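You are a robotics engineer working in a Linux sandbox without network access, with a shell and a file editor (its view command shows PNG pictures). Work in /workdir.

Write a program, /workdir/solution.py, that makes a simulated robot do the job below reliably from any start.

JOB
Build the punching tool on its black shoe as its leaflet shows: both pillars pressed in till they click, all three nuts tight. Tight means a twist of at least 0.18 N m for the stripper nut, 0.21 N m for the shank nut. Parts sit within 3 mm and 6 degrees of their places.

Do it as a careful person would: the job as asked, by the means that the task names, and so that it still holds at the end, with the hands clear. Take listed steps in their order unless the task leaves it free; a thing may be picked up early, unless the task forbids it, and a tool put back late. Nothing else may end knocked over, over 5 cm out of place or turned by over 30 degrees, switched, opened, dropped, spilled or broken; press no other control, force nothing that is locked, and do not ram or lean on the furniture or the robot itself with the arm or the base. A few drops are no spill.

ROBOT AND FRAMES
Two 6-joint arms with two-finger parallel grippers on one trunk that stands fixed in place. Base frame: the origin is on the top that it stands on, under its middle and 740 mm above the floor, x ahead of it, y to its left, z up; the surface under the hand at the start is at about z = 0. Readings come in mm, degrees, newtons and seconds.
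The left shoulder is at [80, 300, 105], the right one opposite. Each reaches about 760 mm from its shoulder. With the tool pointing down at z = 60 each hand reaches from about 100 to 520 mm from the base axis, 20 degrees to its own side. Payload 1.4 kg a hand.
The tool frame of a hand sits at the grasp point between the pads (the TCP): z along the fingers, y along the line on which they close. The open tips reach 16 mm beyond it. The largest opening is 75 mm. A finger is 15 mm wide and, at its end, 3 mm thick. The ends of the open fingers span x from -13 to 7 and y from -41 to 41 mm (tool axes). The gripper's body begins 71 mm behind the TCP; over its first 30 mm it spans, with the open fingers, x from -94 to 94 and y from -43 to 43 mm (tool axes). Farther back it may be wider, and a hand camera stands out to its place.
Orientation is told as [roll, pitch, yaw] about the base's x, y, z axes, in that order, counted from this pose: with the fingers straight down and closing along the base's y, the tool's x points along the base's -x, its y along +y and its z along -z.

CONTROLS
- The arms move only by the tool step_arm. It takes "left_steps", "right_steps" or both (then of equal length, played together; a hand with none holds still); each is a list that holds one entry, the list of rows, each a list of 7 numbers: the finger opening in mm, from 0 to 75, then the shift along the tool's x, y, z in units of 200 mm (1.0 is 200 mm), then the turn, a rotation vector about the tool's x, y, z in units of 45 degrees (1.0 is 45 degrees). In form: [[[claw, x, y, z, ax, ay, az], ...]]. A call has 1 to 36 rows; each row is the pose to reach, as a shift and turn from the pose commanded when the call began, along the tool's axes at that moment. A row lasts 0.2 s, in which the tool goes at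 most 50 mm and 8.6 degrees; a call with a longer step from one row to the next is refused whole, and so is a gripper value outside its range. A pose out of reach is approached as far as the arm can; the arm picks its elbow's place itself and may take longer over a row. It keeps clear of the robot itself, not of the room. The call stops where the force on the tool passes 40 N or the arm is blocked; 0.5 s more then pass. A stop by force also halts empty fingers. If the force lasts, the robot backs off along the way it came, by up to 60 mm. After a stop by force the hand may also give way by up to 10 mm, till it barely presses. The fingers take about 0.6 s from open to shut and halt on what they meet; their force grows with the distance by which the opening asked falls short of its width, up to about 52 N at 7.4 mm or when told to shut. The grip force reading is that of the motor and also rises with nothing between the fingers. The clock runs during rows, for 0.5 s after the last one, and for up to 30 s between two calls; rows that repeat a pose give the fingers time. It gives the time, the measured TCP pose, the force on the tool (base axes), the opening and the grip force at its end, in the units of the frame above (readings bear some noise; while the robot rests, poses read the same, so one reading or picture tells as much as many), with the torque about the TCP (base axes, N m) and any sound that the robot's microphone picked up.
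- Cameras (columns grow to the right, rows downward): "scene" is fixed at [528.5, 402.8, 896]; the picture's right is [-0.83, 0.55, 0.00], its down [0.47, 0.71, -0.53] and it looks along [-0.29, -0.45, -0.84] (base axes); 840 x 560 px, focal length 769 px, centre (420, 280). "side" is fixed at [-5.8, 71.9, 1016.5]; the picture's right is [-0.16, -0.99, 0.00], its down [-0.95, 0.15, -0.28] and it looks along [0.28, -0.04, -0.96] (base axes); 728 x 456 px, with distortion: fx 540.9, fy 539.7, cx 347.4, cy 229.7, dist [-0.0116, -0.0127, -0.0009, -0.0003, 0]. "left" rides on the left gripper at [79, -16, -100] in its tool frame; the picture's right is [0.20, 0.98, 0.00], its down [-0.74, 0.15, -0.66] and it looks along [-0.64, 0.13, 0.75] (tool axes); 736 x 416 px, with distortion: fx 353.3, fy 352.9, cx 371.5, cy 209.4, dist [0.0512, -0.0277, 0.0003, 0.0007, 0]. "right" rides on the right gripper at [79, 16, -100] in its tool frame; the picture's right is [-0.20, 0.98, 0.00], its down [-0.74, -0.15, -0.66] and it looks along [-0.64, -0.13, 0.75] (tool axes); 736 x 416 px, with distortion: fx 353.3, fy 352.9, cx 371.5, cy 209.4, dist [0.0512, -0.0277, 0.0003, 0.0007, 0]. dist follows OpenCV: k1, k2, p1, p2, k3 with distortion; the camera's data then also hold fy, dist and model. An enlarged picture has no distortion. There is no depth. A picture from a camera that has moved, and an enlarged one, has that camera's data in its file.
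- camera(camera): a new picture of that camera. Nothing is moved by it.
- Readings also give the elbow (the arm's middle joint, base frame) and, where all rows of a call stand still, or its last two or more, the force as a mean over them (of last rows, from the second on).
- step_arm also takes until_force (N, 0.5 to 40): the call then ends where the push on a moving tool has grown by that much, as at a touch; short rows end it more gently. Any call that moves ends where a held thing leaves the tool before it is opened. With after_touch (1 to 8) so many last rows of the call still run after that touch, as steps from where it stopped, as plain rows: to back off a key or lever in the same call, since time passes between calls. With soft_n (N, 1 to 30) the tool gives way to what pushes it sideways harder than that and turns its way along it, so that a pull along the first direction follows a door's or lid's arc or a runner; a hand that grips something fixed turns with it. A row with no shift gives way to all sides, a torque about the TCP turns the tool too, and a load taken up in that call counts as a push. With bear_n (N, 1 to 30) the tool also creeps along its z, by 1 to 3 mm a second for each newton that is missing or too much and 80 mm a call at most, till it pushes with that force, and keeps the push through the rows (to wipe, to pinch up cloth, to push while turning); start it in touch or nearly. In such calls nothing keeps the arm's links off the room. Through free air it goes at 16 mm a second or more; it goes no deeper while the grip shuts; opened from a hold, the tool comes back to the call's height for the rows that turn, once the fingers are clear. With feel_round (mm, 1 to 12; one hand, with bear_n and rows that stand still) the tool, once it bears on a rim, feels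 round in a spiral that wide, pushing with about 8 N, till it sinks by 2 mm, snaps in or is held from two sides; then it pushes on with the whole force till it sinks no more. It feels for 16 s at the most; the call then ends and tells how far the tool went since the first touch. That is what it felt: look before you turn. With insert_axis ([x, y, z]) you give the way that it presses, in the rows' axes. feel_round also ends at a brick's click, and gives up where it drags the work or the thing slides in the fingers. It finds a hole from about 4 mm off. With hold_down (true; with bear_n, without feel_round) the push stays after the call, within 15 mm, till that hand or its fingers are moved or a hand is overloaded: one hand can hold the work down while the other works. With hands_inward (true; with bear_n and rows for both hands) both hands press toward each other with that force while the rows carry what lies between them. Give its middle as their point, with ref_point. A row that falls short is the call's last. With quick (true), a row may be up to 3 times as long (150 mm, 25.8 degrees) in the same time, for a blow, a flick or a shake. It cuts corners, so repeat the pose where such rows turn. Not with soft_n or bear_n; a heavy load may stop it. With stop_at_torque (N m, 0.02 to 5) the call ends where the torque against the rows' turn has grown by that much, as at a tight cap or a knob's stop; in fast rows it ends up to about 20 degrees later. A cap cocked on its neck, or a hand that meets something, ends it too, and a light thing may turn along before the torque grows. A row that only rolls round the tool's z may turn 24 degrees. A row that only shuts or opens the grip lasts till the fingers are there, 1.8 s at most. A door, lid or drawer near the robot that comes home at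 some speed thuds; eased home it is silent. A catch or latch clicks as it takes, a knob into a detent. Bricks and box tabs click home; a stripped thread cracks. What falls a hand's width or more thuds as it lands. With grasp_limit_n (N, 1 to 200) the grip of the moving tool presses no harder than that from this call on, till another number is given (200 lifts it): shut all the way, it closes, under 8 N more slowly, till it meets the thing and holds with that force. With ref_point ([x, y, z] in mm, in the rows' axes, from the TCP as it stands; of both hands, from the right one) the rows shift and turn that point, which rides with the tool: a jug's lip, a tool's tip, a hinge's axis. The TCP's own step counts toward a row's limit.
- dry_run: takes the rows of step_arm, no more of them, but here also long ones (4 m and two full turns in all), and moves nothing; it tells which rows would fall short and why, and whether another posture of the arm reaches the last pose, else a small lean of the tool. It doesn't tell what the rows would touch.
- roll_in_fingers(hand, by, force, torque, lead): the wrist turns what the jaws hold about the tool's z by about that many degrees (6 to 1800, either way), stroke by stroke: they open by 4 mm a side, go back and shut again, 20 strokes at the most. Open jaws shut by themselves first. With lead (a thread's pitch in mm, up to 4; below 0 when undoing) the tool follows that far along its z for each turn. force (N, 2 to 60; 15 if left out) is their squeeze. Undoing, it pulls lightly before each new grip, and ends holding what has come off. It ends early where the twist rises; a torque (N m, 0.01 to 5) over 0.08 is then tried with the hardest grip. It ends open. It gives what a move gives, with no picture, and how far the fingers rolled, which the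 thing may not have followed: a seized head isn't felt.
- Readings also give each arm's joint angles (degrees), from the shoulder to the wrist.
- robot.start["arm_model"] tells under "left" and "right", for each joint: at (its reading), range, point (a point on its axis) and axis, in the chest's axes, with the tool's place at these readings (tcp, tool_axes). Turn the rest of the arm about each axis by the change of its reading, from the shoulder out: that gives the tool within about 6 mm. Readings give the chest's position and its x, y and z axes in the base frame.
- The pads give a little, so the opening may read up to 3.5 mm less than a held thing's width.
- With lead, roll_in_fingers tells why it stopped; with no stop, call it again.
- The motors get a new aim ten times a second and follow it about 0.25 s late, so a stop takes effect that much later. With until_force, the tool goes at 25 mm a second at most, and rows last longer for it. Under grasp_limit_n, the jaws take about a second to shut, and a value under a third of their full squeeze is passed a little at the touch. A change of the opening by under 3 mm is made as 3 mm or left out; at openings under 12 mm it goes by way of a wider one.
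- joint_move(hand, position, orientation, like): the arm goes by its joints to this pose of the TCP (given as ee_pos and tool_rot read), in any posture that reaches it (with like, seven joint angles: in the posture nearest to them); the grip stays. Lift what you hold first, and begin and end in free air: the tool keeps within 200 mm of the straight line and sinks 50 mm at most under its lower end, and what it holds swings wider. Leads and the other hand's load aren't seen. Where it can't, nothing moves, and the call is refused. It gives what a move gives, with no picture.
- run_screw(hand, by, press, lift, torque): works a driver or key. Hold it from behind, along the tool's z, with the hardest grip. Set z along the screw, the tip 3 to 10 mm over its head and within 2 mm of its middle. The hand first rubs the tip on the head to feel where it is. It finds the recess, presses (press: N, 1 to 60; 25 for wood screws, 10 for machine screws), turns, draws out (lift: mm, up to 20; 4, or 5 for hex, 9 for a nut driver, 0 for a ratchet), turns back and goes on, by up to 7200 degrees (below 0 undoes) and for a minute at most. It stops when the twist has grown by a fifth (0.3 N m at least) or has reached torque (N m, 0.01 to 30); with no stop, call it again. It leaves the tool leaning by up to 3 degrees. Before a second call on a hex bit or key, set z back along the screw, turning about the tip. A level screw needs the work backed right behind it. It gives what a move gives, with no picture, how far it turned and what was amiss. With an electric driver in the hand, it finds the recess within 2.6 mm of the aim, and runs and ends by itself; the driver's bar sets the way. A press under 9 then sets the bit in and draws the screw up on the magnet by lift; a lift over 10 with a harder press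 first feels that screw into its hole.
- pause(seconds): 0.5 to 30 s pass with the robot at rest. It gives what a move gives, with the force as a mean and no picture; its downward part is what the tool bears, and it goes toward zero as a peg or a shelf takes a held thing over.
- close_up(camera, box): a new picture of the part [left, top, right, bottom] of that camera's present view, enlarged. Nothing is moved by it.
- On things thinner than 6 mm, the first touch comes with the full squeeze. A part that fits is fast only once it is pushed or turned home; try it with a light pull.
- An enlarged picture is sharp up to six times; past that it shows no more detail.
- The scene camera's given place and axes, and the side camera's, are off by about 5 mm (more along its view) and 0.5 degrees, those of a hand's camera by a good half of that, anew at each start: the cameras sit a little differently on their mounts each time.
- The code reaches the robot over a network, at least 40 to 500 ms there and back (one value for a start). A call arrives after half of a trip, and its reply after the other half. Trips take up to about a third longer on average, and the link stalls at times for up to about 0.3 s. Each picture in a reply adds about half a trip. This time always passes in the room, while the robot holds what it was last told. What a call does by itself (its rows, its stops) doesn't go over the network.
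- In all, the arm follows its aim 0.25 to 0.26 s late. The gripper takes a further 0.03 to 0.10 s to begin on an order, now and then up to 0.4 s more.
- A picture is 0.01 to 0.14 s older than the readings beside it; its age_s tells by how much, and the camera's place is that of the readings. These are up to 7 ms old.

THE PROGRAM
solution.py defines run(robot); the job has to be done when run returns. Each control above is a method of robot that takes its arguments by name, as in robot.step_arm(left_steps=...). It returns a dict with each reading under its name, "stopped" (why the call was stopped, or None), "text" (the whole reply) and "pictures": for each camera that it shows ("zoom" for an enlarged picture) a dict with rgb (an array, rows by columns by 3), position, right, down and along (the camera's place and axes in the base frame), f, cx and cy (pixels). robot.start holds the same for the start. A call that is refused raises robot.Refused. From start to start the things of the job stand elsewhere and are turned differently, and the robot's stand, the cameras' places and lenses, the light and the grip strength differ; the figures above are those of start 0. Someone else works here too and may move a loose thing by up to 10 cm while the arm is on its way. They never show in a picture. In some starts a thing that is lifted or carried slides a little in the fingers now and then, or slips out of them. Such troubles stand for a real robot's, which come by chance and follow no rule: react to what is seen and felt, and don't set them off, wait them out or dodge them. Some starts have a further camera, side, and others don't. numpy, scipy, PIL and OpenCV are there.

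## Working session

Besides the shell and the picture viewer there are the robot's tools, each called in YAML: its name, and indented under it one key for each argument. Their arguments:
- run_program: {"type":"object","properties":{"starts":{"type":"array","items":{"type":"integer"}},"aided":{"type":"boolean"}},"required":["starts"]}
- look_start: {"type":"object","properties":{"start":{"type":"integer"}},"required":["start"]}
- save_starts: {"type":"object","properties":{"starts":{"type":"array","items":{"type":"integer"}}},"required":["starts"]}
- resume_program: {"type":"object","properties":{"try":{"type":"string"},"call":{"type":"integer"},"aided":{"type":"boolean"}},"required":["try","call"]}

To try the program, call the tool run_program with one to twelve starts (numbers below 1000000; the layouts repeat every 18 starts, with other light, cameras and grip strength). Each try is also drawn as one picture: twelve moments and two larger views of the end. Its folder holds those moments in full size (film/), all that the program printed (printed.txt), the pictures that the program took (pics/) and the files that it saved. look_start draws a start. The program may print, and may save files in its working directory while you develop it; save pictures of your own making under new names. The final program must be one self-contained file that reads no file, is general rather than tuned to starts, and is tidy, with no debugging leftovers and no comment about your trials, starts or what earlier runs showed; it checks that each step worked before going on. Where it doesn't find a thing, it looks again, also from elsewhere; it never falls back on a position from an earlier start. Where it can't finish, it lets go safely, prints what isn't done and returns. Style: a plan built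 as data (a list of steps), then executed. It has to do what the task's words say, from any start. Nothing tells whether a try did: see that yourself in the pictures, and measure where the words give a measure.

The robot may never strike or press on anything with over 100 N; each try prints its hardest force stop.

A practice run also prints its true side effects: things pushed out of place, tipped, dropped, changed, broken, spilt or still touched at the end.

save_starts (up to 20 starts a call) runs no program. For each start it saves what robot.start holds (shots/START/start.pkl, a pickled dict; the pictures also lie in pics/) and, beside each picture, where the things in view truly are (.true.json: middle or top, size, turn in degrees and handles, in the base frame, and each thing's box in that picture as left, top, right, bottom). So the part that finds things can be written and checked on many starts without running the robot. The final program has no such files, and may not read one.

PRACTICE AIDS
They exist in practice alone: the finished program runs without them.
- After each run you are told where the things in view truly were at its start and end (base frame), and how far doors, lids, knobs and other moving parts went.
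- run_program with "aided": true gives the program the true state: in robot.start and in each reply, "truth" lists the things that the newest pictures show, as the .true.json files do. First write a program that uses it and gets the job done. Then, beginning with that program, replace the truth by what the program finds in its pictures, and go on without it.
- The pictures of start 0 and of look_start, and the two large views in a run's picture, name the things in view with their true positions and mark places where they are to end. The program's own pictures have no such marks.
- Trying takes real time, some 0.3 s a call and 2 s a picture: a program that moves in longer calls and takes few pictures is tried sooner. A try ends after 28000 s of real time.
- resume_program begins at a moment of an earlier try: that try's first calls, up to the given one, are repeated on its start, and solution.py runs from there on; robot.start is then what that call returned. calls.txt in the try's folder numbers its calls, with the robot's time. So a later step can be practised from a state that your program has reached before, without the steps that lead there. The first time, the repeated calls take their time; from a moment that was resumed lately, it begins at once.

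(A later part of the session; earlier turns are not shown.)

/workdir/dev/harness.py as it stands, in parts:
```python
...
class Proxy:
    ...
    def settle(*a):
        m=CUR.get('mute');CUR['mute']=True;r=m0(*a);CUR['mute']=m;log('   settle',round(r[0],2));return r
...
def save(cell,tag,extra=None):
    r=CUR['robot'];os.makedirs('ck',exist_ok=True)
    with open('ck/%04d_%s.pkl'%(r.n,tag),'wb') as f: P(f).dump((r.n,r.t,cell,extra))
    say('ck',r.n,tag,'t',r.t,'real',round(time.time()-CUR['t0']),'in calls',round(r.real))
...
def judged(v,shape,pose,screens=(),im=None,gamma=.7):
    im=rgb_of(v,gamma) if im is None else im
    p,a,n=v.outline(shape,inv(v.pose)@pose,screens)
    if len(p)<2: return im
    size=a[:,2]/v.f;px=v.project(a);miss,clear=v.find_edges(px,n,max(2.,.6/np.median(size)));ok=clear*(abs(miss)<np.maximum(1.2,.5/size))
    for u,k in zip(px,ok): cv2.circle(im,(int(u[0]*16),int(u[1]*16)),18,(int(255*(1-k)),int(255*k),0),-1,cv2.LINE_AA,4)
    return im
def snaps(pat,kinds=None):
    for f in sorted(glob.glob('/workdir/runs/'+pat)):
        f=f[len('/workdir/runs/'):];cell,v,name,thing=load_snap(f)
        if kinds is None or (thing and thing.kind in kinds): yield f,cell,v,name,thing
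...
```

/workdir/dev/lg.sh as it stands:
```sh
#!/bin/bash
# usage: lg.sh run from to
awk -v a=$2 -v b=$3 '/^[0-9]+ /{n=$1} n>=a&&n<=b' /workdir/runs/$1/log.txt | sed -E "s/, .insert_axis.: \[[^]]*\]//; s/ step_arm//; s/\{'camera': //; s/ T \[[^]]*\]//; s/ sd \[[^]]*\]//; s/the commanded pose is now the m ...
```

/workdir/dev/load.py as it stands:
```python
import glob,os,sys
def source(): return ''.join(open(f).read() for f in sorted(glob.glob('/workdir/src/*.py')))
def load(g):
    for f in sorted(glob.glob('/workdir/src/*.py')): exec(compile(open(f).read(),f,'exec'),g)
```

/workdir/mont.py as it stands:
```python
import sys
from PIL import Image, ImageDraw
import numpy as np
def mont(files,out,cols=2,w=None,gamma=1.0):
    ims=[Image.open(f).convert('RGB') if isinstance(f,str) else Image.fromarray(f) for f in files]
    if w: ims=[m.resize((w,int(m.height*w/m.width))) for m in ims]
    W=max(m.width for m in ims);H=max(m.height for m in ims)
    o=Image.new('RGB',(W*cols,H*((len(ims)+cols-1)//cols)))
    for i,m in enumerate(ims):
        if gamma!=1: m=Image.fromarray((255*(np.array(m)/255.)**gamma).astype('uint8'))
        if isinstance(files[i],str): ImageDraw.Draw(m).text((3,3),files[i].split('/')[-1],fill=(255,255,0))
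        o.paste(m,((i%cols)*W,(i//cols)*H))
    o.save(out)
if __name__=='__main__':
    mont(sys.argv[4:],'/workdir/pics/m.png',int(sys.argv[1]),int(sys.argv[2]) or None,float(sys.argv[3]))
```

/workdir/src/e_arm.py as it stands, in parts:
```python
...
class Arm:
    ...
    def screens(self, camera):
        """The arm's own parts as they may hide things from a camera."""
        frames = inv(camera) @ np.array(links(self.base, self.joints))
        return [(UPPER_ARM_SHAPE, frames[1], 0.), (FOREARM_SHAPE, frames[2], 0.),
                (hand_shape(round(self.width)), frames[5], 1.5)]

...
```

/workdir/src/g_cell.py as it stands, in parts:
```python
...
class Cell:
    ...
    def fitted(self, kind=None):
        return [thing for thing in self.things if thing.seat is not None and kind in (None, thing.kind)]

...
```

run_program:
  starts: [75,76,79,81,64,65]

```text
start 75: the program ran to its end; ended at 1420 s after 885 calls; force stops 0; side effects: none; picture: runs/043_start75/film.png
truly, at the start (base frame, mm): die shoe middle [340.0, -41.0, 28.0], turned -169.0 degrees; die spring middle [172.0, 180.0, 22.0], turned -67.0 degrees; die spring middle [298.0, 172.0, 22.0], turned -22.0 degrees; round die middle [100.0, -64.0, 11.0], turned -31.0 degrees; stripper bar middle [143.0, -235.0, 5.0], turned 84.0 degrees; punch plate middle [170.0, -396.0, 13.0], turned -88.0 degrees; round punch middle [350.0, 95.0, 37.0], turned -90.0 degrees; guide pillar middle [360.0, 185.0, 11.0], turned 159.0 degrees; stripper nut middle [130.0, -123.0, 7.0], turned -70.0 degrees; guide pillar middle [153.0, -28.0, 11.0], turned -5.0 degrees; stripper nut middle [211.0, -89.0, 7.0], turned 55.0 degrees; shank nut middle [322.0, -143.0, 15.0], turned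 3.0 degrees; round stone middle [334.0, 272.0, 10.0], turned -90.0 degrees; hexagon stone middle [336.0, 328.0, 9.0], turned -76.0 degrees; small round stone middle [282.0, 300.0, 9.0], turned -90.0 degrees; square stone middle [230.0, 330.0, 9.0], turned -70.0 degrees
truly, at the end (base frame, mm): die shoe middle [340.0, -41.0, 28.0], turned -169.0 degrees; die spring middle [286.0, -52.0, 46.0], turned -130.0 degrees; die spring middle [394.0, -30.0, 46.0], turned -162.0 degrees; round die middle [339.0, -41.0, 21.0], turned -139.0 degrees; stripper bar middle [339.0, -41.0, 39.0], turned 11.0 degrees; punch plate middle [340.0, -41.0, 81.0], turned 11.0 degrees; round punch middle [339.0, -41.0, 72.0], turned -92.0 degrees; guide pillar middle [394.0, -30.0, 55.0], turned -78.0 degrees; stripper nut middle [334.0, -11.0, 51.0], turned -54.0 degrees; guide pillar middle [286.0, -51.0, 55.0], turned 163.0 degrees; stripper nut middle [345.0, -70.0, 51.0], turned 12.0 degrees; shank nut middle [340.0, -41.0, 107.0], turned -11.0 degrees; square stone middle [230.0, 330.0, 9.0], turned -70.0 degrees; hexagon stone middle [228.0, 270.0, 9.0], turned -50.0 degrees; small round stone middle [282.0, 300.0, 9.0], turned -90.0 degrees; hexagon stone middle [336.0, 328.0, 9.0], turned -76.0 degrees
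DONE t 1419.5 real 1782

start 76: the program ran to its end; ended at 1255 s after 942 calls; force stops 0; side effects: none; picture: runs/043_start76/film.png
truly, at the start (base frame, mm): die shoe middle [324.0, -172.0, 28.0], turned -89.0 degrees; die spring middle [473.0, 90.0, 22.0], turned -54.0 degrees; die spring middle [215.0, -190.0, 22.0], turned -120.0 degrees; round die middle [341.0, 153.0, 11.0], turned 73.0 degrees; stripper bar middle [270.0, -318.0, 5.0], turned 172.0 degrees; punch plate middle [176.0, -421.0, 13.0], turned -69.0 degrees; round punch middle [400.0, 45.0, 37.0], turned -90.0 degrees; guide pillar middle [431.0, -28.0, 11.0], turned -144.0 degrees; stripper nut middle [417.0, -160.0, 7.0], turned -113.0 degrees; guide pillar middle [249.0, 60.0, 11.0], turned -86.0 degrees; stripper nut middle [425.0, -227.0, 7.0], turned 93.0 degrees; shank nut middle [378.0, -431.0, 15.0], turned 151.0 degrees; hexagon stone middle [386.0, 278.0, 9.0], turned -76.0 degrees; round stone middle [384.0, 222.0, 10.0], turned -90.0 degrees; hexagon stone middle [278.0, 220.0, 9.0], turned -50.0 degrees; punching tool leaflet middle [588.0, -196.0, 133.0], turned -82.0 degrees
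truly, at the end (base frame, mm): die shoe middle [324.0, -172.0, 28.0], turned -89.0 degrees; die spring middle [326.0, -227.0, 46.0], turned 37.0 degrees; die spring middle [323.0, -117.0, 46.0], turned 96.0 degrees; round die middle [324.0, -172.0, 21.0], turned 179.0 degrees; stripper bar middle [324.0, -173.0, 39.0], turned 91.0 degrees; punch plate middle [251.0, -389.0, 13.0], turned 45.0 degrees; round punch middle [400.0, 45.0, 37.0], turned -90.0 degrees; guide pillar middle [325.0, -227.0, 55.0], turned -126.0 degrees; stripper nut middle [354.0, -172.0, 51.0], turned -27.0 degrees; guide pillar middle [323.0, -117.0, 55.0], turned 151.0 degrees; stripper nut middle [294.0, -173.0, 51.0], turned 87.0 degrees; shank nut middle [378.0, -431.0, 15.0], turned 151.0 degrees; square stone middle [280.0, 280.0, 9.0], turned -70.0 degrees; punching tool leaflet middle [591.0, -199.0, 133.0], turned -83.0 degrees; hexagon stone middle [386.0, 278.0, 9.0], turned -76.0 degrees; round stone middle [384.0, 222.0, 10.0], turned -90.0 degrees
! 3 181 the stripper bar is not seen in the fingers mount/take/check_hold
! 6 313 the stripper nut has slipped out of the fingers mount/take/draw_off/slide
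! 10 480 the fingers missed the pillar mount/take
! 13 612 the right arm was stopped on its way (None) mount/take/reach_for/travel
! 14 760 the punch plate does not go onto its seat mount/attempt/insert
! 14 790 the shoe is not where it was mount/attempt/insert/line_up
! 14 862 the shoe is not found recover/find_shoe_again/find_landmark
! 14 886 the shoe is not where it was mount/attempt/insert/line_up
! 14 921 the shoe is not where it was mount/attempt/insert/line_up
GAVE UP at 14 slide the punch plate onto the pillars

start 79: the program ran to its end; ended at 1477 s after 1047 calls; force stops 0; side effects: none; picture: runs/043_start79/film.png
truly, at the start (base frame, mm): die shoe middle [179.0, 35.0, 28.0], turned -5.0 degrees; die spring middle [332.0, 62.0, 22.0], turned -141.0 degrees; die spring middle [277.0, 264.0, 22.0], turned -126.0 degrees; round die middle [293.0, -22.0, 11.0], turned -81.0 degrees; stripper bar middle [323.0, -381.0, 5.0], turned 121.0 degrees; punch plate middle [309.0, -208.0, 13.0], turned 100.0 degrees; round punch middle [400.0, 145.0, 37.0], turned -90.0 degrees; guide pillar middle [436.0, 153.0, 11.0], turned -92.0 degrees; stripper nut middle [417.0, -103.0, 7.0], turned -108.0 degrees; guide pillar middle [336.0, 249.0, 11.0], turned 8.0 degrees; stripper nut middle [135.0, -197.0, 7.0], turned -138.0 degrees; shank nut middle [89.0, -134.0, 15.0], turned 129.0 degrees; round stone middle [384.0, 322.0, 10.0], turned -90.0 degrees; hexagon stone middle [386.0, 378.0, 9.0], turned -76.0 degrees; small round stone middle [332.0, 350.0, 9.0], turned -90.0 degrees; hexagon stone middle [278.0, 320.0, 9.0], turned -50.0 degrees
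truly, at the end (base frame, mm): die shoe middle [179.0, 35.0, 28.0], turned -5.0 degrees; die spring middle [125.0, 40.0, 46.0], turned -161.0 degrees; die spring middle [234.0, 30.0, 46.0], turned 22.0 degrees; round die middle [179.0, 36.0, 21.0], turned 155.0 degrees; stripper bar middle [179.0, 35.0, 39.0], turned 174.0 degrees; punch plate middle [179.0, 35.0, 81.0], turned 175.0 degrees; round punch middle [179.0, 36.0, 72.0], turned -124.0 degrees; guide pillar middle [234.0, 31.0, 55.0], turned -67.0 degrees; stripper nut middle [176.0, 6.0, 51.0], turned 53.0 degrees; guide pillar middle [124.0, 40.0, 55.0], turned -110.0 degrees; stripper nut middle [181.0, 65.0, 51.0], turned -167.0 degrees; shank nut middle [179.0, 35.0, 107.0], turned -58.0 degrees; hexagon stone middle [278.0, 320.0, 9.0], turned -50.0 degrees; square stone middle [280.0, 380.0, 9.0], turned -70.0 degrees; small round stone middle [332.0, 350.0, 9.0], turned -90.0 degrees; round stone middle [384.0, 322.0, 10.0], turned -90.0 degrees
! 1 290 the punch is not found find_parts
! 4 496 the stripper nut is not seen in the fingers mount/take/check_hold
DONE t 1477.1 real 1898

start 81: the program ran to its end; ended at 1170 s after 695 calls; force stops 0; side effects: none; picture: runs/043_start81/film.png
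truly, at the start (base frame, mm): die shoe middle [200.0, -8.0, 28.0], turned 87.0 degrees; die spring middle [347.0, -41.0, 22.0], turned 172.0 degrees; die spring middle [437.0, 158.0, 22.0], turned 15.0 degrees; round die middle [449.0, 264.0, 11.0], turned 133.0 degrees; stripper bar middle [338.0, -186.0, 5.0], turned 154.0 degrees; punch plate middle [190.0, -195.0, 13.0], turned 20.0 degrees; round punch middle [350.0, 145.0, 37.0], turned -90.0 degrees; guide pillar middle [169.0, 151.0, 11.0], turned -138.0 degrees; stripper nut middle [290.0, -77.0, 7.0], turned -13.0 degrees; guide pillar middle [358.0, 260.0, 11.0], turned 34.0 degrees; stripper nut middle [220.0, -284.0, 7.0], turned 62.0 degrees; shank nut middle [262.0, -439.0, 15.0], turned -95.0 degrees; round stone middle [334.0, 322.0, 10.0], turned -90.0 degrees; hexagon stone middle [336.0, 378.0, 9.0], turned -76.0 degrees; small round stone middle [282.0, 350.0, 9.0], turned -90.0 degrees; hexagon stone middle [228.0, 320.0, 9.0], turned -50.0 degrees
truly, at the end (base frame, mm): die shoe middle [200.0, -8.0, 28.0], turned 87.0 degrees; die spring middle [197.0, -62.0, 46.0], turned 170.0 degrees; die spring middle [204.0, 47.0, 46.0], turned -18.0 degrees; round die middle [200.0, -8.0, 21.0], turned 25.0 degrees; stripper bar middle [201.0, -8.0, 39.0], turned -93.0 degrees; punch plate middle [200.0, -8.0, 81.0], turned 86.0 degrees; round punch middle [200.0, -8.0, 72.0], turned -112.0 degrees; guide pillar middle [203.0, 47.0, 55.0], turned 57.0 degrees; stripper nut middle [230.0, -10.0, 51.0], turned -26.0 degrees; guide pillar middle [197.0, -63.0, 55.0], turned -66.0 degrees; stripper nut middle [170.0, -6.0, 51.0], turned 108.0 degrees; shank nut middle [200.0, -8.0, 107.0], turned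 -71.0 degrees; square stone middle [230.0, 380.0, 9.0], turned -70.0 degrees; hexagon stone middle [228.0, 320.0, 9.0], turned -50.0 degrees; small round stone middle [282.0, 350.0, 9.0], turned -90.0 degrees; round stone middle [334.0, 322.0, 10.0], turned -90.0 degrees
! 8 374 the right hand has no room to hold the pillar mount/attempt/insert/init
DONE t 1169.6 real 1549

start 64: the program ran to its end; ended at 1659 s after 1204 calls; force stops 0; side effects: none; picture: runs/043_start64/film.png
truly, at the start (base frame, mm): die shoe middle [185.0, -144.0, 28.0], turned 167.0 degrees; die spring middle [323.0, -24.0, 22.0], turned -82.0 degrees; die spring middle [222.0, 29.0, 22.0], turned 33.0 degrees; round die middle [163.0, 32.0, 11.0], turned 53.0 degrees; stripper bar middle [422.0, -217.0, 5.0], turned -85.0 degrees; punch plate middle [282.0, -341.0, 13.0], turned 85.0 degrees; round punch middle [400.0, 45.0, 37.0], turned -90.0 degrees; guide pillar middle [418.0, -137.0, 11.0], turned 37.0 degrees; stripper nut middle [391.0, -54.0, 7.0], turned 99.0 degrees; guide pillar middle [388.0, 154.0, 11.0], turned -15.0 degrees; stripper nut middle [201.0, -303.0, 7.0], turned -113.0 degrees; shank nut middle [383.0, -489.0, 15.0], turned -141.0 degrees; hexagon stone middle [386.0, 278.0, 9.0], turned -76.0 degrees; round stone middle [384.0, 222.0, 10.0], turned -90.0 degrees; small round stone middle [332.0, 250.0, 9.0], turned -90.0 degrees; square stone middle [280.0, 280.0, 9.0], turned -70.0 degrees
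truly, at the end (base frame, mm): die shoe middle [185.0, -144.0, 28.0], turned 167.0 degrees; die spring middle [240.0, -156.0, 46.0], turned -111.0 degrees; die spring middle [132.0, -132.0, 46.0], turned 23.0 degrees; round die middle [185.0, -145.0, 21.0], turned -34.0 degrees; stripper bar middle [186.0, -145.0, 39.0], turned -13.0 degrees; punch plate middle [185.0, -144.0, 81.0], turned -13.0 degrees; round punch middle [186.0, -144.0, 72.0], turned 107.0 degrees; guide pillar middle [239.0, -157.0, 55.0], turned -104.0 degrees; stripper nut middle [192.0, -115.0, 51.0], turned 91.0 degrees; guide pillar middle [132.0, -132.0, 55.0], turned -123.0 degrees; stripper nut middle [178.0, -174.0, 51.0], turned -59.0 degrees; shank nut middle [185.0, -144.0, 107.0], turned -107.0 degrees; square stone middle [280.0, 280.0, 9.0], turned -70.0 degrees; hexagon stone middle [278.0, 220.0, 9.0], turned -50.0 degrees; small round stone middle [332.0, 250.0, 9.0], turned -90.0 degrees; hexagon stone middle [386.0, 278.0, 9.0], turned -76.0 degrees
! 2 159 the fingers missed the die mount/take
! 10 556 the right hand has no room to hold the pillar mount/attempt/insert/init
! 10 583 the right hand has no room to hold the pillar mount/attempt/insert/init
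! 10 852 the punch is not found check_parts/find_parts
DONE t 1658.7 real 1921

start 65: the program ran to its end; ended at 1054 s after 680 calls; force stops 0; side effects: none; picture: runs/043_start65/film.png
truly, at the start (base frame, mm): die shoe middle [332.0, -175.0, 28.0], turned 96.0 degrees; die spring middle [283.0, -28.0, 22.0], turned -2.0 degrees; die spring middle [169.0, 34.0, 22.0], turned 136.0 degrees; round die middle [357.0, 46.0, 11.0], turned 12.0 degrees; stripper bar middle [386.0, -435.0, 5.0], turned -93.0 degrees; punch plate middle [162.0, -118.0, 13.0], turned 67.0 degrees; round punch middle [400.0, -5.0, 37.0], turned -90.0 degrees; guide pillar middle [473.0, 82.0, 11.0], turned 0.0 degrees; stripper nut middle [296.0, -370.0, 7.0], turned -115.0 degrees; guide pillar middle [331.0, 117.0, 11.0], turned 180.0 degrees; stripper nut middle [419.0, -193.0, 7.0], turned 128.0 degrees; shank nut middle [440.0, -272.0, 15.0], turned 47.0 degrees; hexagon stone middle [386.0, 228.0, 9.0], turned -76.0 degrees; small round stone middle [332.0, 200.0, 9.0], turned -90.0 degrees; round stone middle [384.0, 172.0, 10.0], turned -90.0 degrees; square stone middle [280.0, 230.0, 9.0], turned -70.0 degrees
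truly, at the end (base frame, mm): die shoe middle [332.0, -175.0, 28.0], turned 96.0 degrees; die spring middle [338.0, -230.0, 46.0], turned -26.0 degrees; die spring middle [326.0, -121.0, 46.0], turned -38.0 degrees; round die middle [331.0, -175.0, 21.0], turned -146.0 degrees; stripper bar middle [331.0, -175.0, 39.0], turned -84.0 degrees; punch plate middle [332.0, -175.0, 81.0], turned -84.0 degrees; round punch middle [332.0, -175.0, 72.0], turned -113.0 degrees; guide pillar middle [325.0, -120.0, 55.0], turned 156.0 degrees; stripper nut middle [302.0, -178.0, 51.0], turned -119.0 degrees; guide pillar middle [338.0, -229.0, 55.0], turned -114.0 degrees; stripper nut middle [361.0, -171.0, 51.0], turned 94.0 degrees; shank nut middle [332.0, -175.0, 107.0], turned 132.0 degrees; square stone middle [280.0, 230.0, 9.0], turned -70.0 degrees; small round stone middle [332.0, 200.0, 9.0], turned -90.0 degrees; hexagon stone middle [278.0, 170.0, 9.0], turned -50.0 degrees; hexagon stone middle [386.0, 228.0, 9.0], turned -76.0 degrees
DONE t 1054.4 real 1509
```

```bash
cd /workdir; dev/lg.sh 043_start76 600 618 230; echo ...; dev/lg.sh 043_start76 660 722 170 | grep -v "^   fit" | head -70
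```

```text
601 right t 776.0 rows 4  [324.7, -113.8, 149.5] [-0.7, 23.6, 151.6] F [0.1, 1.0, 0.9] w 24.4 54.6  
   AT [ 0.  -0.7 82.5] follow
602 right t 777.4 rows 4  [324.4, -114.0, 141.0] [-0.9, 23.1, 151.5] F [0.4, 1.8, -0.2] w 24.4 54.8  
   AT [ 1.1  0.5 74. ] feel_in
603 right t 785.0 rows 35 {'bear_n': 4} [324.3, -112.8, 62.9] [-1.3, 22.4, 151.7] F [-1.7, 0.8, 0.3] w 24.4 54.9  
   AT [ 2.1  0.8 -4. ] sink
604 joint_move right t 785.7 rows 0  [323.5, -111.7, 63.0] [-1.3, 22.3, 151.9] F [0.1, -0.5, 0.1] w 24.4 55.3  
605 right t 786.6 rows 1  [324.0, -112.2, 63.0] [-1.2, 22.3, 151.9] F [-0.2, 0.1, 0.7] w 34.4 0.2  
607 right t 788.4 rows 6  [315.5, -106.5, 110.8] [-0.9, 22.1, 152.0] F [-0.6, -1.2, -3.0] w 34.4 0.2  
608 close_up 'right', 'box': [263, 0, 672, 231]}
   doubts []
SEAT spring True True
ck 608 13 t 788.4 real 1068
STEP 13 slip the second spring over its pillar
LEG spring right tilt 30 cost 7.5 seat 0s
609 right t 791.4 rows 1  [315.1, -106.0, 110.7] [-1.0, 22.1, 152.0] F [-0.4, -0.3, -0.5] w 38.5 0.1  
611 right t 793.8 rows 8  [456.4, 100.9, 86.4] [-0.3, 31.8, 165.4] F [-4.9, -7.4, -1.8] w 38.5 0.2  
612 joint_move right t 794.6 rows 0  [455.4, 102.3, 86.8] [-0.5, 31.8, 165.4] F [4.1, 7.8, 0.7] w 38.5 0.1  
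>> ! 13 612 the right arm was stopped on its way (None) mount/take/reach_for/travel
613 joint_move left t 795.4 rows 0  [218.0, 361.8, 220.1] [2.1, -41.7, 18.2] F [-1.4, 1.1, 0.0] w 36.3 0.1  
614 joint_move right t 796.1 rows 0  [456.1, 101.6, 87.7] [-0.4, 31.7, 165.3] F [-0.2, -2.0, -0.5] w 38.5 0.2  
616 right t 802.4 rows 28  [216.5, -361.5, 222.2] [-2.1, -41.2, -19.1] F [-0.9, -1.3, 2.3] w 38.5 0.1  
LEG spring right tilt 30 cost 7.5 seat 0s
618 right t 809.0 rows 28  [453.1, 102.9, 89.0] [0.2, 31.4, 165.6] F [-3.6, -6.2, -1.3] w 38.5 0.1  
...
660 right t 856.9 rows 3  [325.3, -172.4, 126.1] [0.4, 6.1, -87.9] F [-0.7, 0.5, -1.4] w 43.7 55.1  
661 close_up 'right', 'box': [43, 0, 653, 345]}
663 right t 858.9 rows 3  [325.4, -173.7, 117.4] [0.1, 6.8, -88.1] F [0.2, 1.0, -1.8] w 43.7 54.7  
   AT [ 1.7  1.1 41.4] follow
665 right t 860.2 rows 3  [325.3, -173.6, 115.9] [-0.1, 6.9, -88.2] F [0.3, -0.2, -1.9] w 43.7 54.3  
   AT [ 0.9  0.8 39.9] follow
667 right t 861.5 rows 3  [325.5, -173.7, 115.8] [0.0, 6.9, -88.0] F [-0.2, 0.8, -1.9] w 43.7 54.7  
   AT [ 1.7  1.  39.8] follow
669 right t 862.7 rows 3  [325.2, -173.5, 114.2] [-0.2, 6.8, -88.1] F [0.7, -0.1, -2.8] w 43.7 54.9  
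   AT [ 1.   0.9 38.2] follow
670 right t 864.1 rows 4  [325.5, -173.8, 108.1] [-0.1, 6.8, -88.1] F [0.5, 1.2, -2.1] w 43.7 54.9  
   AT [ 1.   0.7 32.1] feel_in
671 right t 868.3 rows 18 {'bear_n': 4} [325.4, -173.9, 87.1] [0.0, 7.7, -88.1] F [-0.8, 0.0, 3.0] w 43.7 55.2  
   AT [ 2.3  0.9 11.2] sink
672 joint_move right t 869.0 rows 0  [324.9, -173.5, 87.3] [-0.2, 8.1, -88.1] F [-0.9, 0.0, -0.6] w 43.7 55.2  
673 right t 875.6 rows 30  [324.3, -172.3, 87.4] [0.1, 7.5, -88.0] F [-2.1, -1.6, 0.1] w 43.7 54.9  
   AT [ 3.8  2.  11.5] circle
674 right t 878.0 rows 9 {'bear_n': 4} [324.4, -172.4, 87.0] [0.1, 7.5, -88.0] F [-0.5, -1.2, 2.9] w 43.7 55.3  
   AT [ 3.7  1.9 11.1] sink
675 joint_move right t 878.8 rows 0  [324.2, -172.1, 87.7] [0.1, 7.7, -88.0] F [0.1, 0.0, -0.9] w 43.7 54.7  
676 right t 885.4 rows 30  [324.4, -172.3, 87.7] [-0.2, 7.2, -87.8] F [-1.1, -1.8, -1.5] w 43.7 55.2  
   AT [ 3.7  2.  11.7] circle
677 right t 887.7 rows 9 {'bear_n': 6} [324.7, -172.5, 86.5] [-0.1, 7.3, -87.8] F [0.0, -0.7, 5.7] w 43.7 55.1  
   AT [ 3.6  1.6 10.6] sink
678 joint_move right t 888.5 rows 0  [324.4, -171.9, 87.2] [-0.1, 7.4, -87.7] F [2.0, -1.0, 0.5] w 43.7 54.7  
679 right t 895.1 rows 30  [324.6, -172.4, 86.8] [-0.1, 7.2, -87.8] F [-4.8, -0.4, -1.4] w 43.7 55.1  
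   AT [ 3.6  1.7 10.8] circle
680 right t 897.5 rows 9 {'bear_n': 8} [324.9, -173.2, 86.4] [-0.1, 7.2, -87.9] F [-0.7, -0.4, 7.3] w 43.7 55.2  
   AT [ 2.8  1.4 10.4] sink
681 joint_move right t 898.3 rows 0  [324.8, -172.7, 87.2] [-0.1, 7.4, -87.9] F [0.0, -0.6, -0.6] w 43.7 55.1  
683 right t 900.1 rows 6  [324.2, -172.6, 125.3] [-0.4, 7.3, -88.0] F [0.2, -0.2, -3.6] w 43.7 55.0  
684 close_up 'right', 'box': [45, 0, 655, 345]}
686 right t 901.8 rows 1  [325.4, -171.6, 122.3] [0.0, 5.3, -87.9] F [-1.3, -1.9, -4.2] w 43.7 55.2  
   AT [ 0.7  0.2 43.9] follow
687 close_up 'right', 'box': [43, 0, 652, 344]}
689 right t 903.6 rows 2  [325.4, -173.3, 114.9] [-0.2, 5.9, -87.8] F [-0.2, 0.9, -0.4] w 43.7 55.1  
   AT [ 2.   1.4 38.7] follow
691 right t 904.9 rows 3  [325.2, -173.0, 115.0] [-0.3, 6.0, -87.7] F [1.1, 1.3, -1.3] w 43.7 54.9  
   AT [ 1.5  1.2 38.8] follow
693 right t 906.3 rows 3  [325.7, -172.8, 117.1] [-0.1, 6.0, -87.4] F [1.3, 0.9, 0.1] w 43.7 54.3  
   AT [ 2.2  0.9 40.9] follow
695 right t 907.6 rows 3  [325.5, -173.4, 115.6] [-0.3, 6.0, -87.7] F [1.0, 1.6, -0.1] w 43.7 54.9  
   AT [ 1.5  1.1 39.4] follow
696 right t 909.1 rows 5  [325.5, -173.4, 108.0] [-0.2, 6.0, -87.9] F [2.6, 2.2, -1.2] w 43.7 55.2  
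   AT [ 1.5  1.  31.8] feel_in
697 right t 913.3 rows 18 {'bear_n': 4} [324.9, -172.4, 87.7] [0.0, 6.6, -87.7] F [-0.3, -1.7, 3.0] w 43.7 55.0  
   AT [ 3.5  1.5 11.5] sink
698 joint_move right t 914.1 rows 0  [324.6, -172.2, 87.9] [-0.1, 6.7, -87.7] F [0.9, 0.3, 0.5] w 43.7 54.6  
699 right t 920.6 rows 30  [324.6, -172.1, 87.3] [-0.3, 6.4, -87.8] F [-2.7, -0.5, 1.0] w 43.7 55.2  
   AT [ 3.8  2.  11.1] circle
700 right t 923.0 rows 9 {'bear_n': 4} [324.6, -172.1, 87.1] [-0.3, 6.4, -87.8] F [-0.5, -1.6, 3.3] w 43.7 54.8  
   AT [ 3.8  2.  10.9] sink
701 joint_move right t 923.8 rows 0  [324.2, -171.6, 87.7] [-0.3, 6.6, -87.8] F [0.1, -1.1, -0.4] w 43.7 55.0  
702 right t 930.4 rows 30  [324.7, -172.2, 86.9] [-0.2, 6.6, -87.8] F [-2.5, -2.4, 0.9] w 43.7 55.3  
   AT [ 3.8  1.8 10.8] circle
703 right t 932.8 rows 9 {'bear_n': 6} [324.6, -172.3, 86.4] [-0.2, 6.6, -87.8] F [-0.4, -1.5, 4.7] w 43.7 55.3  
   AT [ 3.7  1.9 10.3] sink
704 joint_move right t 933.5 rows 0  [324.4, -172.0, 87.3] [-0.2, 6.7, -87.8] F [-1.0, -1.3, -1.4] w 43.7 55.1  
705 right t 939.9 rows 29  [324.7, -172.2, 86.6] [-0.1, 6.4, -87.8] F [-3.1, -1.5, 1.8] w 43.7 55.0  
   AT [ 3.7  1.8 10.4] circle
706 right t 942.3 rows 9 {'bear_n': 8} [324.8, -172.4, 86.3] [0.0, 6.4, -87.8] F [-0.7, -1.4, 8.7] w 43.7 55.0  
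   AT [ 3.5  1.7 10.1] sink
707 joint_move right t 943.1 rows 0  [325.0, -173.3, 87.3] [-0.1, 6.5, -87.9] F [-1.5, -0.9, 0.6] w 43.7 54.7  
709 right t 944.9 rows 6  [323.8, -173.0, 123.9] [-0.6, 6.4, -88.0] F [-0.7, 0.3, -3.2] w 43.7 55.0  
710 close_up 'right', 'box': [46, 0, 654, 344]}
712 right t 946.6 rows 1  [325.5, -174.2, 122.3] [0.0, 5.4, -87.9] F [1.4, 0.7, -1.3] w 43.7 54.6  
713 close_up 'right', 'box': [44, 0, 649, 342]}
715 right t 948.5 rows 2  [325.4, -173.6, 118.1] [0.2, 5.7, -87.9] F [0.7, 0.2, -0.2] w 43.7 55.0  
   AT [ 1.1  0.8 41.5] follow
717 right t 949.9 rows 3  [324.9, -173.8, 116.8] [0.1, 5.6, -87.9] F [-1.4, 0.2, -2.4] w 43.7 54.5  
```

```bash
cd /workdir; dev/lg.sh 043_start76 648 661 260 | grep -A6 close_up | grep -v "^--" | cut -c1-260 | head -40; dev/lg.sh 043_start76 786 790 260; python mont.py 2 730 1 runs/043_start76/fits/{0658,0661,0790,0886}.jpg
```

```text
648 close_up 'right', 'box': [60, 0, 637, 326]}
   settle 0.64
LOOK punch plate [ 172.42 -424.07   13.81] [-0.7   0.42 -0.34] True False
650 right t 847.9 rows 6  [170.3, -425.9, 16.8] [-1.5, 6.2, -68.6] F [0.9, -0.3, 2.9] w 63.6 0.1  
651 right t 849.4 rows 1 {'grasp_limit_n': 200} [168.9, -425.5, 16.9] [-2.0, 6.5, -68.6] F [0.5, -0.2, 2.9] w 43.7 54.6  
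653 right t 850.6 rows 3  [171.9, -428.2, 55.9] [-1.9, 5.9, -68.5] F [0.6, 0.3, -5.2] w 43.7 54.5  
654 close_up 'right', 'box': [17, 0, 670, 369]}
   fit [ 0.45 -1.22 -0.5 ] [ 0.01  0.04 -0.12] sup [(np.float32(0.62), 169)]
   fit [ 0.55 -1.16 -0.64] [ 0.01  0.1  -0.12] sup [(np.float32(0.62), 169)]
656 right t 854.6 rows 15  [322.0, -171.7, 134.8] [0.1, 6.0, -87.9] F [-1.3, -2.5, -2.3] w 43.7 54.4  
658 close_up 'right', 'box': [39, 0, 653, 347]}
   fit [ 0.01 -1.05  2.23] [-0.03 -1.37 -0.04] sup [(np.float32(0.68), 170)]
   fit [ 0.02 -1.06  2.38] [ 0.01 -1.59 -0.08] sup [(np.float32(0.67), 170)]
   fit [ 0.32 -0.98 -6.35] [-1.19 -0.12  0.02] sup [(np.float32(0.48), 37), (0.0, 0), (0.0, 0), (0.0, 0), (0.0, 0), (0.0, 0), (0.0, 0), (np.float32(0.59), 30), (np.float32(0.5), 53)]
   fit [ 0.32 -0.98 -6.34] [-1.19 -0.12  0.02] sup [(np.float32(0.48), 37), (0.0, 0), (0.0, 0), (0.0, 0), (0.0, 0), (0.0, 0), (0.0, 0), (np.float32(0.59), 30), (np.float32(0.5), 53)]
   fit [ 0.08 -0.29 -0.76] [-0.29 -0.09 -0.03] sup [(np.float32(0.5), 37), (0.0, 0), (0.0, 0), (0.0, 0), (0.0, 0), (0.0, 0), (0.0, 0), (np.float32(0.59), 30), (np.float32(0.49), 50)]
660 right t 856.9 rows 3  [325.3, -172.4, 126.1] [0.4, 6.1, -87.9] F [-0.7, 0.5, -1.4] w 43.7 55.1  
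661 close_up 'right', 'box': [43, 0, 653, 345]}
   fit [ 0.12 -1.02  2.15] [-0.02 -1.39 -0.06] sup [(np.float32(0.68), 170)]
   fit [ 0.06 -1.05  2.35] [ 0.02 -1.61 -0.09] sup [(np.float32(0.67), 170)]
   fit [ 0.84 -2.49 -8.73] [-0.85  0.17 -0.07] sup [(np.float32(0.53), 33), (0.0, 0), (0.0, 0), (0.0, 0), (0.0, 0), (0.0, 0), (0.0, 0), (np.float32(0.59), 28), (np.float32(0.51), 47)]
   fit [ 0.84 -2.49 -8.73] [-0.85  0.18 -0.07] sup [(np.float32(0.53), 33), (0.0, 0), (0.0, 0), (0.0, 0), (0.0, 0), (0.0, 0), (0.0, 0), (np.float32(0.6), 28), (np.float32(0.51), 47)]
   fit [ 0.14 -0.46 -1.21] [-0.18  0.04  0.02] sup [(np.float32(0.54), 33), (0.0, 0), (0.0, 0), (0.0, 0), (0.0, 0), (0.0, 0), (0.0, 0), (np.float32(0.6), 28), (np.float32(0.5), 48)]
786 close_up 'right', 'box': [9, 0, 687, 384]}
   fit [-0.23 -0.6   0.18] [ 0.01 -0.03 -0.04] sup [(np.float32(0.57), 168)]
   fit [-0.21 -0.58  0.12] [ 0.01  0.   -0.04] sup [(np.float32(0.58), 167)]
788 right t 1064.8 rows 23  [324.8, -175.3, 126.1] [0.1, 12.2, -88.3] F [-5.2, 0.7, -4.3] w 43.7 55.1  
790 close_up 'right', 'box': [34, 0, 671, 360]}
   fit [-0.71 -0.16  3.92] [-0.04 -0.62  0.17] sup [(np.float32(0.64), 169)]
   fit [-0.71 -0.18  4.09] [-0.03 -0.81  0.15] sup [(np.float32(0.64), 169)]
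   fit [ 1.13  0.64 -4.71] [-0.13 -0.99 -1.14] sup [(np.float32(0.31), 33), (0.0, 0), (0.0, 0), (0.0, 0), (0.0, 0), (0.0, 0), (0.0, 0), (np.float32(0.21), 25), (np.float32(0.38), 60)]
   fit [ 1.11  0.65 -4.65] [-0.11 -1.02 -1.13] sup [(np.float32(0.31), 33), (0.0, 0), (0.0, 0), (0.0, 0), (0.0, 0), (0.0, 0), (0.0, 0), (np.float32(0.21), 25), (np.float32(0.38), 64)]
   fit [-0.02 -0.15 -1.41] [-0.05 -1.04 -0.08] sup [(np.float32(0.33), 33), (0.0, 0), (0.0, 0), (0.0, 0), (0.0, 0), (0.0, 0), (0.0, 0), (np.float32(0.26), 25), (np.float32(0.42), 54)]
>> ! 14 790 the shoe is not where it was mount/attempt/insert/line_up
```

View /workdir/pics/m.png

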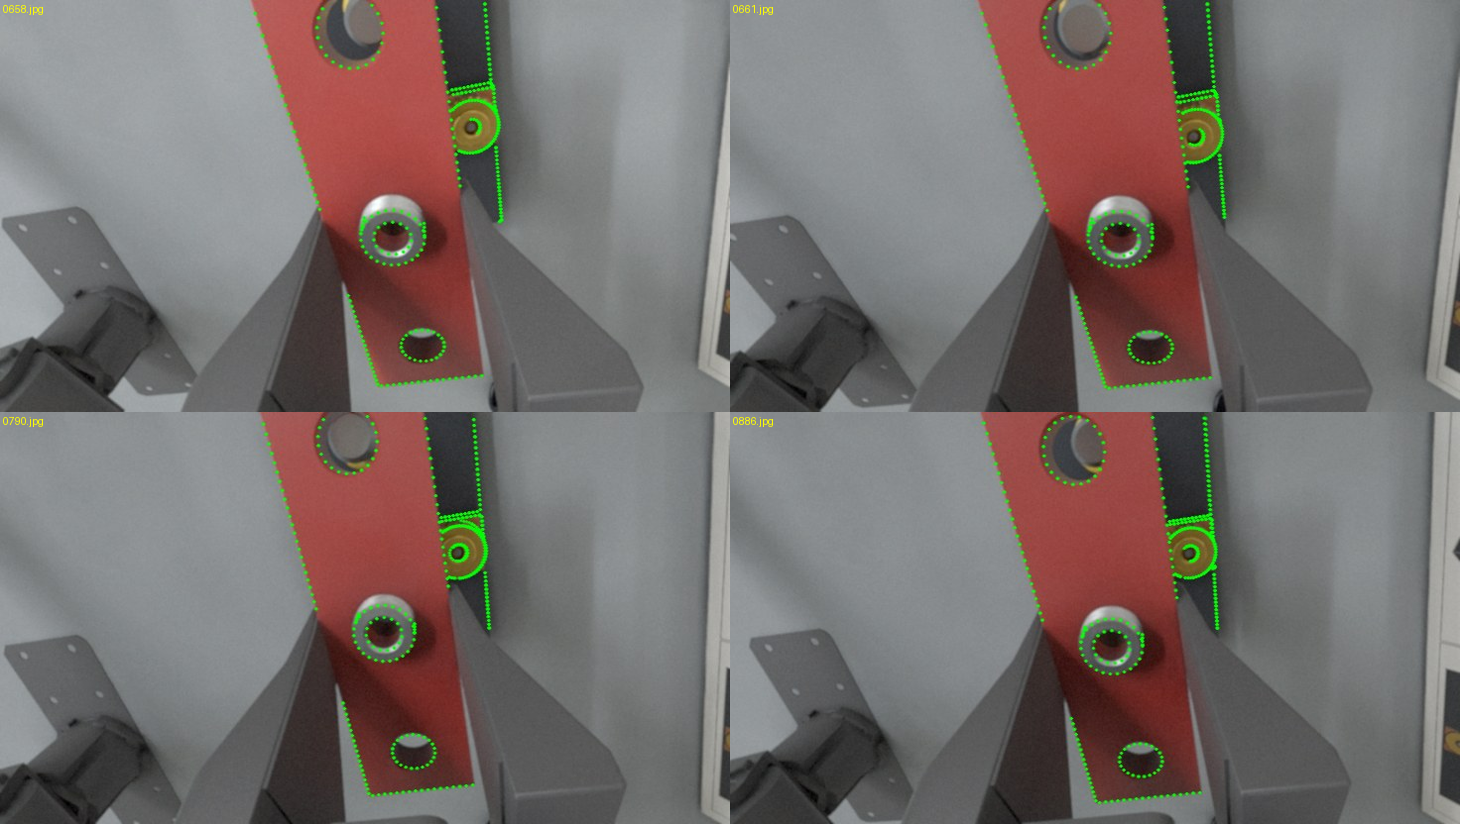

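```bash
cd /workdir; dev/lg.sh 043_start76 790 880 150 | grep -E "settle|LOOK|>>" ; echo; dev/lg.sh 043_start79 56 300 150 | grep -E "settle|LOOK|>>" | paste - - | grep -E "punch \[|rack|pillar" | cut -c1-130| head -40; echo; grep -E "^G\[" runs/043_*/log.txt | cut -c1-330;  grep -E "LEG|>> !" runs/043_start64/log.txt | grep -E "pillar|!" ; grep -E "LEG|>> !" runs/043_start81/log.txt | grep -E "pillar|!"
```

```text
>> ! 14 790 the shoe is not where it was mount/attempt/insert/line_up
   settle 0.64
LOOK punch plate [ 250. -390.   13.] [0.66 0.65 0.35] True False
   settle 0.53
LOOK shoe [ 322.33 -172.38   27.5 ] [0. 0. 0.] False False
   settle 0.49
LOOK shoe [ 322.33 -172.38   27.5 ] [0. 0. 0.] False False
>> ! 14 862 the shoe is not found recover/find_shoe_again/find_landmark
   settle 0.53
LOOK shoe [ 322.33 -172.38   27.5 ] [0. 0. 0.] False False
   settle 0.57
LOOK shoe [ 322.33 -172.38   27.5 ] [-1.06  0.03  0.91] True False
   settle 0.61
LOOK punch plate [ 250.66 -389.35   13.35] [-1.54 -0.86 -0.36] True False

   settle 0.29	LOOK pillar [462.49 105.11  10.92] [0. 0. 0.] False False
   settle 0.37	LOOK pillar [462.49 105.11  10.92] [0. 0. 0.] False False
   settle 0.82	LOOK pillar [339.89 252.48  10.92] [-1.96  0.47 -0.03] True False
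   settle 0.67	LOOK rack [334.79 318.43  17.  ] [-7.61 -0.14  0.55] True False
   settle 0.32	LOOK punch [334.79 318.43  36.5 ] [0. 0. 0.] False False
   settle 0.38	LOOK punch [334.79 318.43  36.5 ] [0. 0. 0.] False False
   settle 0.38	LOOK pillar [462.5  122.61  10.92] [0. 0. 0.] False False
   settle 0.36	LOOK pillar [462.5  122.61  10.92] [0. 0. 0.] False False
   settle 0.47	LOOK punch [430.  210.   36.5] [0. 0. 0.] False False
   settle 0.27	LOOK punch [430.  210.   36.5] [0. 0. 0.] False False
   settle 0.45	LOOK punch [270.   17.5  36.5] [0. 0. 0.] False False
   settle 0.37	LOOK punch [270.   17.5  36.5] [0. 0. 0.] False False
   settle 0.43	LOOK pillar [467.5  167.39  10.92] [0. 0. 0.] False False
   settle 0.41	LOOK pillar [467.5  167.39  10.92] [0. 0. 0.] False False
   settle 0.15	LOOK punch [ 352.5 -285.    36.5] [0. 0. 0.] False False
   settle 0.16	LOOK punch [ 352.5 -285.    36.5] [0. 0. 0.] False False
   settle 0.58	LOOK pillar [444.99 160.11  10.92] [-0.91 -3.46  0.02] True False
   settle 0.43	LOOK punch [327.08 317.95  37.04] [0. 0. 0.] False False
   settle 0.4	LOOK punch [327.08 317.95  37.04] [0. 0. 0.] False False
   settle 0.39	LOOK punch [ 532.44 -192.47    6.04] [0. 0. 0.] False False
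   settle 0.34	LOOK punch [ 532.44 -192.47    6.04] [0. 0. 0.] False False
   settle 0.48	LOOK punch [ 544.94 -172.51    6.04] [0. 0. 0.] False False
   settle 0.43	LOOK punch [ 544.94 -172.51    6.04] [0. 0. 0.] False False
   settle 0.58	LOOK punch [ 494.99 -134.94    6.04] [0. 0. 0.] False False
   settle 0.61	LOOK punch [ 494.99 -134.94    6.04] [0. 0. 0.] False False
   settle 0.1	LOOK punch [320.06 287.5    6.04] [0. 0. 0.] False False
   settle 0.42	LOOK punch [320.06 287.5    6.04] [0. 0. 0.] False False

runs/043_start64/log.txt:G[10  0  4] leafl[-5 72  0] leafl[10  1  0] plate[ 2 -3  0] rack[-70 167  -1] punch[-85 179   0] bar[2 0 0] nut[0 2 0] nut[ 1 -2  0] sprin[0 0 0] sprin[1 0 0] shank[ 2 -4  0]a0 pilla[1 1 0]a0 pilla[3 1 0]a0 die[-1  1  0]
runs/043_start65/log.txt:G[-7 -3  6] leafl[-27 -99   0] leafl[16 -2  0] plate[-1  0  1] rack[2 1 1] punch[ 2 -1  0] bar[-1 -4  0] nut[ 0 -2  0] nut[ 0 -1  0] sprin[-3  0  0] sprin[1 1 0] shank[ 0 -2  0]a0 pilla[3 1 0]a0 pilla[2 1 0]a0 die[3 0 0]
runs/043_start75/log.txt:G[ 8 -1  4] leafl[-5 21  0] leafl[13  5  0] plate[-1 -4  1] bar[-1 -1  0] nut[0 0 0] nut[-2  0  0] sprin[3 2 0] sprin[6 3 0] shank[ 1 -3  0]a0 pilla[1 0 0]a0 die[-2  0  0] rack[3 1 0] pilla[ 3  1 -1]a0 punch[ 1 -2  0]
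runs/043_start76/log.txt:G[-3 -1  3] leafl[-19 -49   0] leafl[6 0 0] plate[-2 -3  1] rack[1 1 0] punch[2 0 0] bar[-2 -2  0] nut[1 2 0] nut[ 0 -2  0] sprin[3 2 0] sprin[1 2 0] shank[-1 -5  0]a0 pilla[ 1 -2  0]a11 pilla[1 0 0]a0 die[1 3 1]
runs/043_start79/log.txt:G[2 0 5] leafl[-13  91   0] leafl[11  1  0] plate[ 0 -1  0] rack[-73 170   1] bar[ 0 -5  0] nut[ 2 -2  0] nut[-1 -1 -1] sprin[ 3 -3  0] sprin[4 1 0] shank[-1  0 -1]a0 pilla[3 1 0]a0 die[ 1 -1  0] pilla[8 0 0]a4 punch[ 3 -1  0]
runs/043_start81/log.txt:G[-5  3  0] leafl[21  8  0] leafl[6 7 0] plate[ 1  0 -1] rack[2 4 0] punch[3 4 0] bar[ 3 -1  0] nut[0 1 0] nut[ 2 -2  0] sprin[0 0 0] sprin[1 4 0] shank[ 4 -6  1]a0 pilla[-2  1  0]a0 pilla[2 6 0]a0 die[1 7 1]
>> ! 2 159 the fingers missed the die mount/take
LEG pillar right tilt -98 cost 2.5 [ 425.  -175.    14.2] 14s
LEG pillar right tilt 75 cost 6.9 seat 1s
LEG pillar left tilt -98 cost 2.7 [425.  125.   14.2] 7s
LEG pillar right tilt 60 cost 11.3 seat 8s
>> ! 10 556 the right hand has no room to hold the pillar mount/attempt/insert/init
LEG pillar right tilt 52 cost 11.5 seat 11s
>> ! 10 583 the right hand has no room to hold the pillar mount/attempt/insert/init
>> ! 10 852 the punch is not found check_parts/find_parts
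LEG pillar right tilt -60 cost 12.1 seat 8s
LEG pillar right tilt 75 cost 7.3 seat 1s
>> ! 8 374 the right hand has no room to hold the pillar mount/attempt/insert/init
LEG pillar left tilt 68 cost 5.8 seat 2s
LEG pillar left tilt -90 cost 1.9 [245.  205.   14.2] 8s
LEG pillar right tilt 68 cost 6.4 seat 1s
```

```bash
cd /workdir; cat > /tmp/p.py <<'E'
from harness import *
ims=[]
for pat,kinds,n in (('043_start79/snaps/0[01]*look_at*',(RACK,),1),('043_start64/snaps/0[01]*look_at*',(RACK,PUNCH),3),('043_start75/snaps/0[012]*look_at*',(RACK,),3),('043_start76/snaps/08*look_at*',(SHOE,),2)):
    for f,cell,v,name,thing in list(snaps(pat,kinds))[:n]:
        s,p,_=cell.settle(v,thing,16);im=judged(v,thing.kind.shape,p,cell.screens(v,thing))
        if thing.kind is SHOE:
            for t in cell.fitted(): judged(v,t.kind.shape,p@t.seat,cell.screens(v,t),im)
        fn='/tmp/%s_%s_%.2f.png'%(f[9:11],f.split('/')[-1][:4],s);Image.fromarray(im).save(fn);ims.append(fn)
os.system('cd /workdir; python mont.py 3 520 1 '+' '.join(ims))
E
dev/py /tmp/p.py
```

```text
(no output)
```

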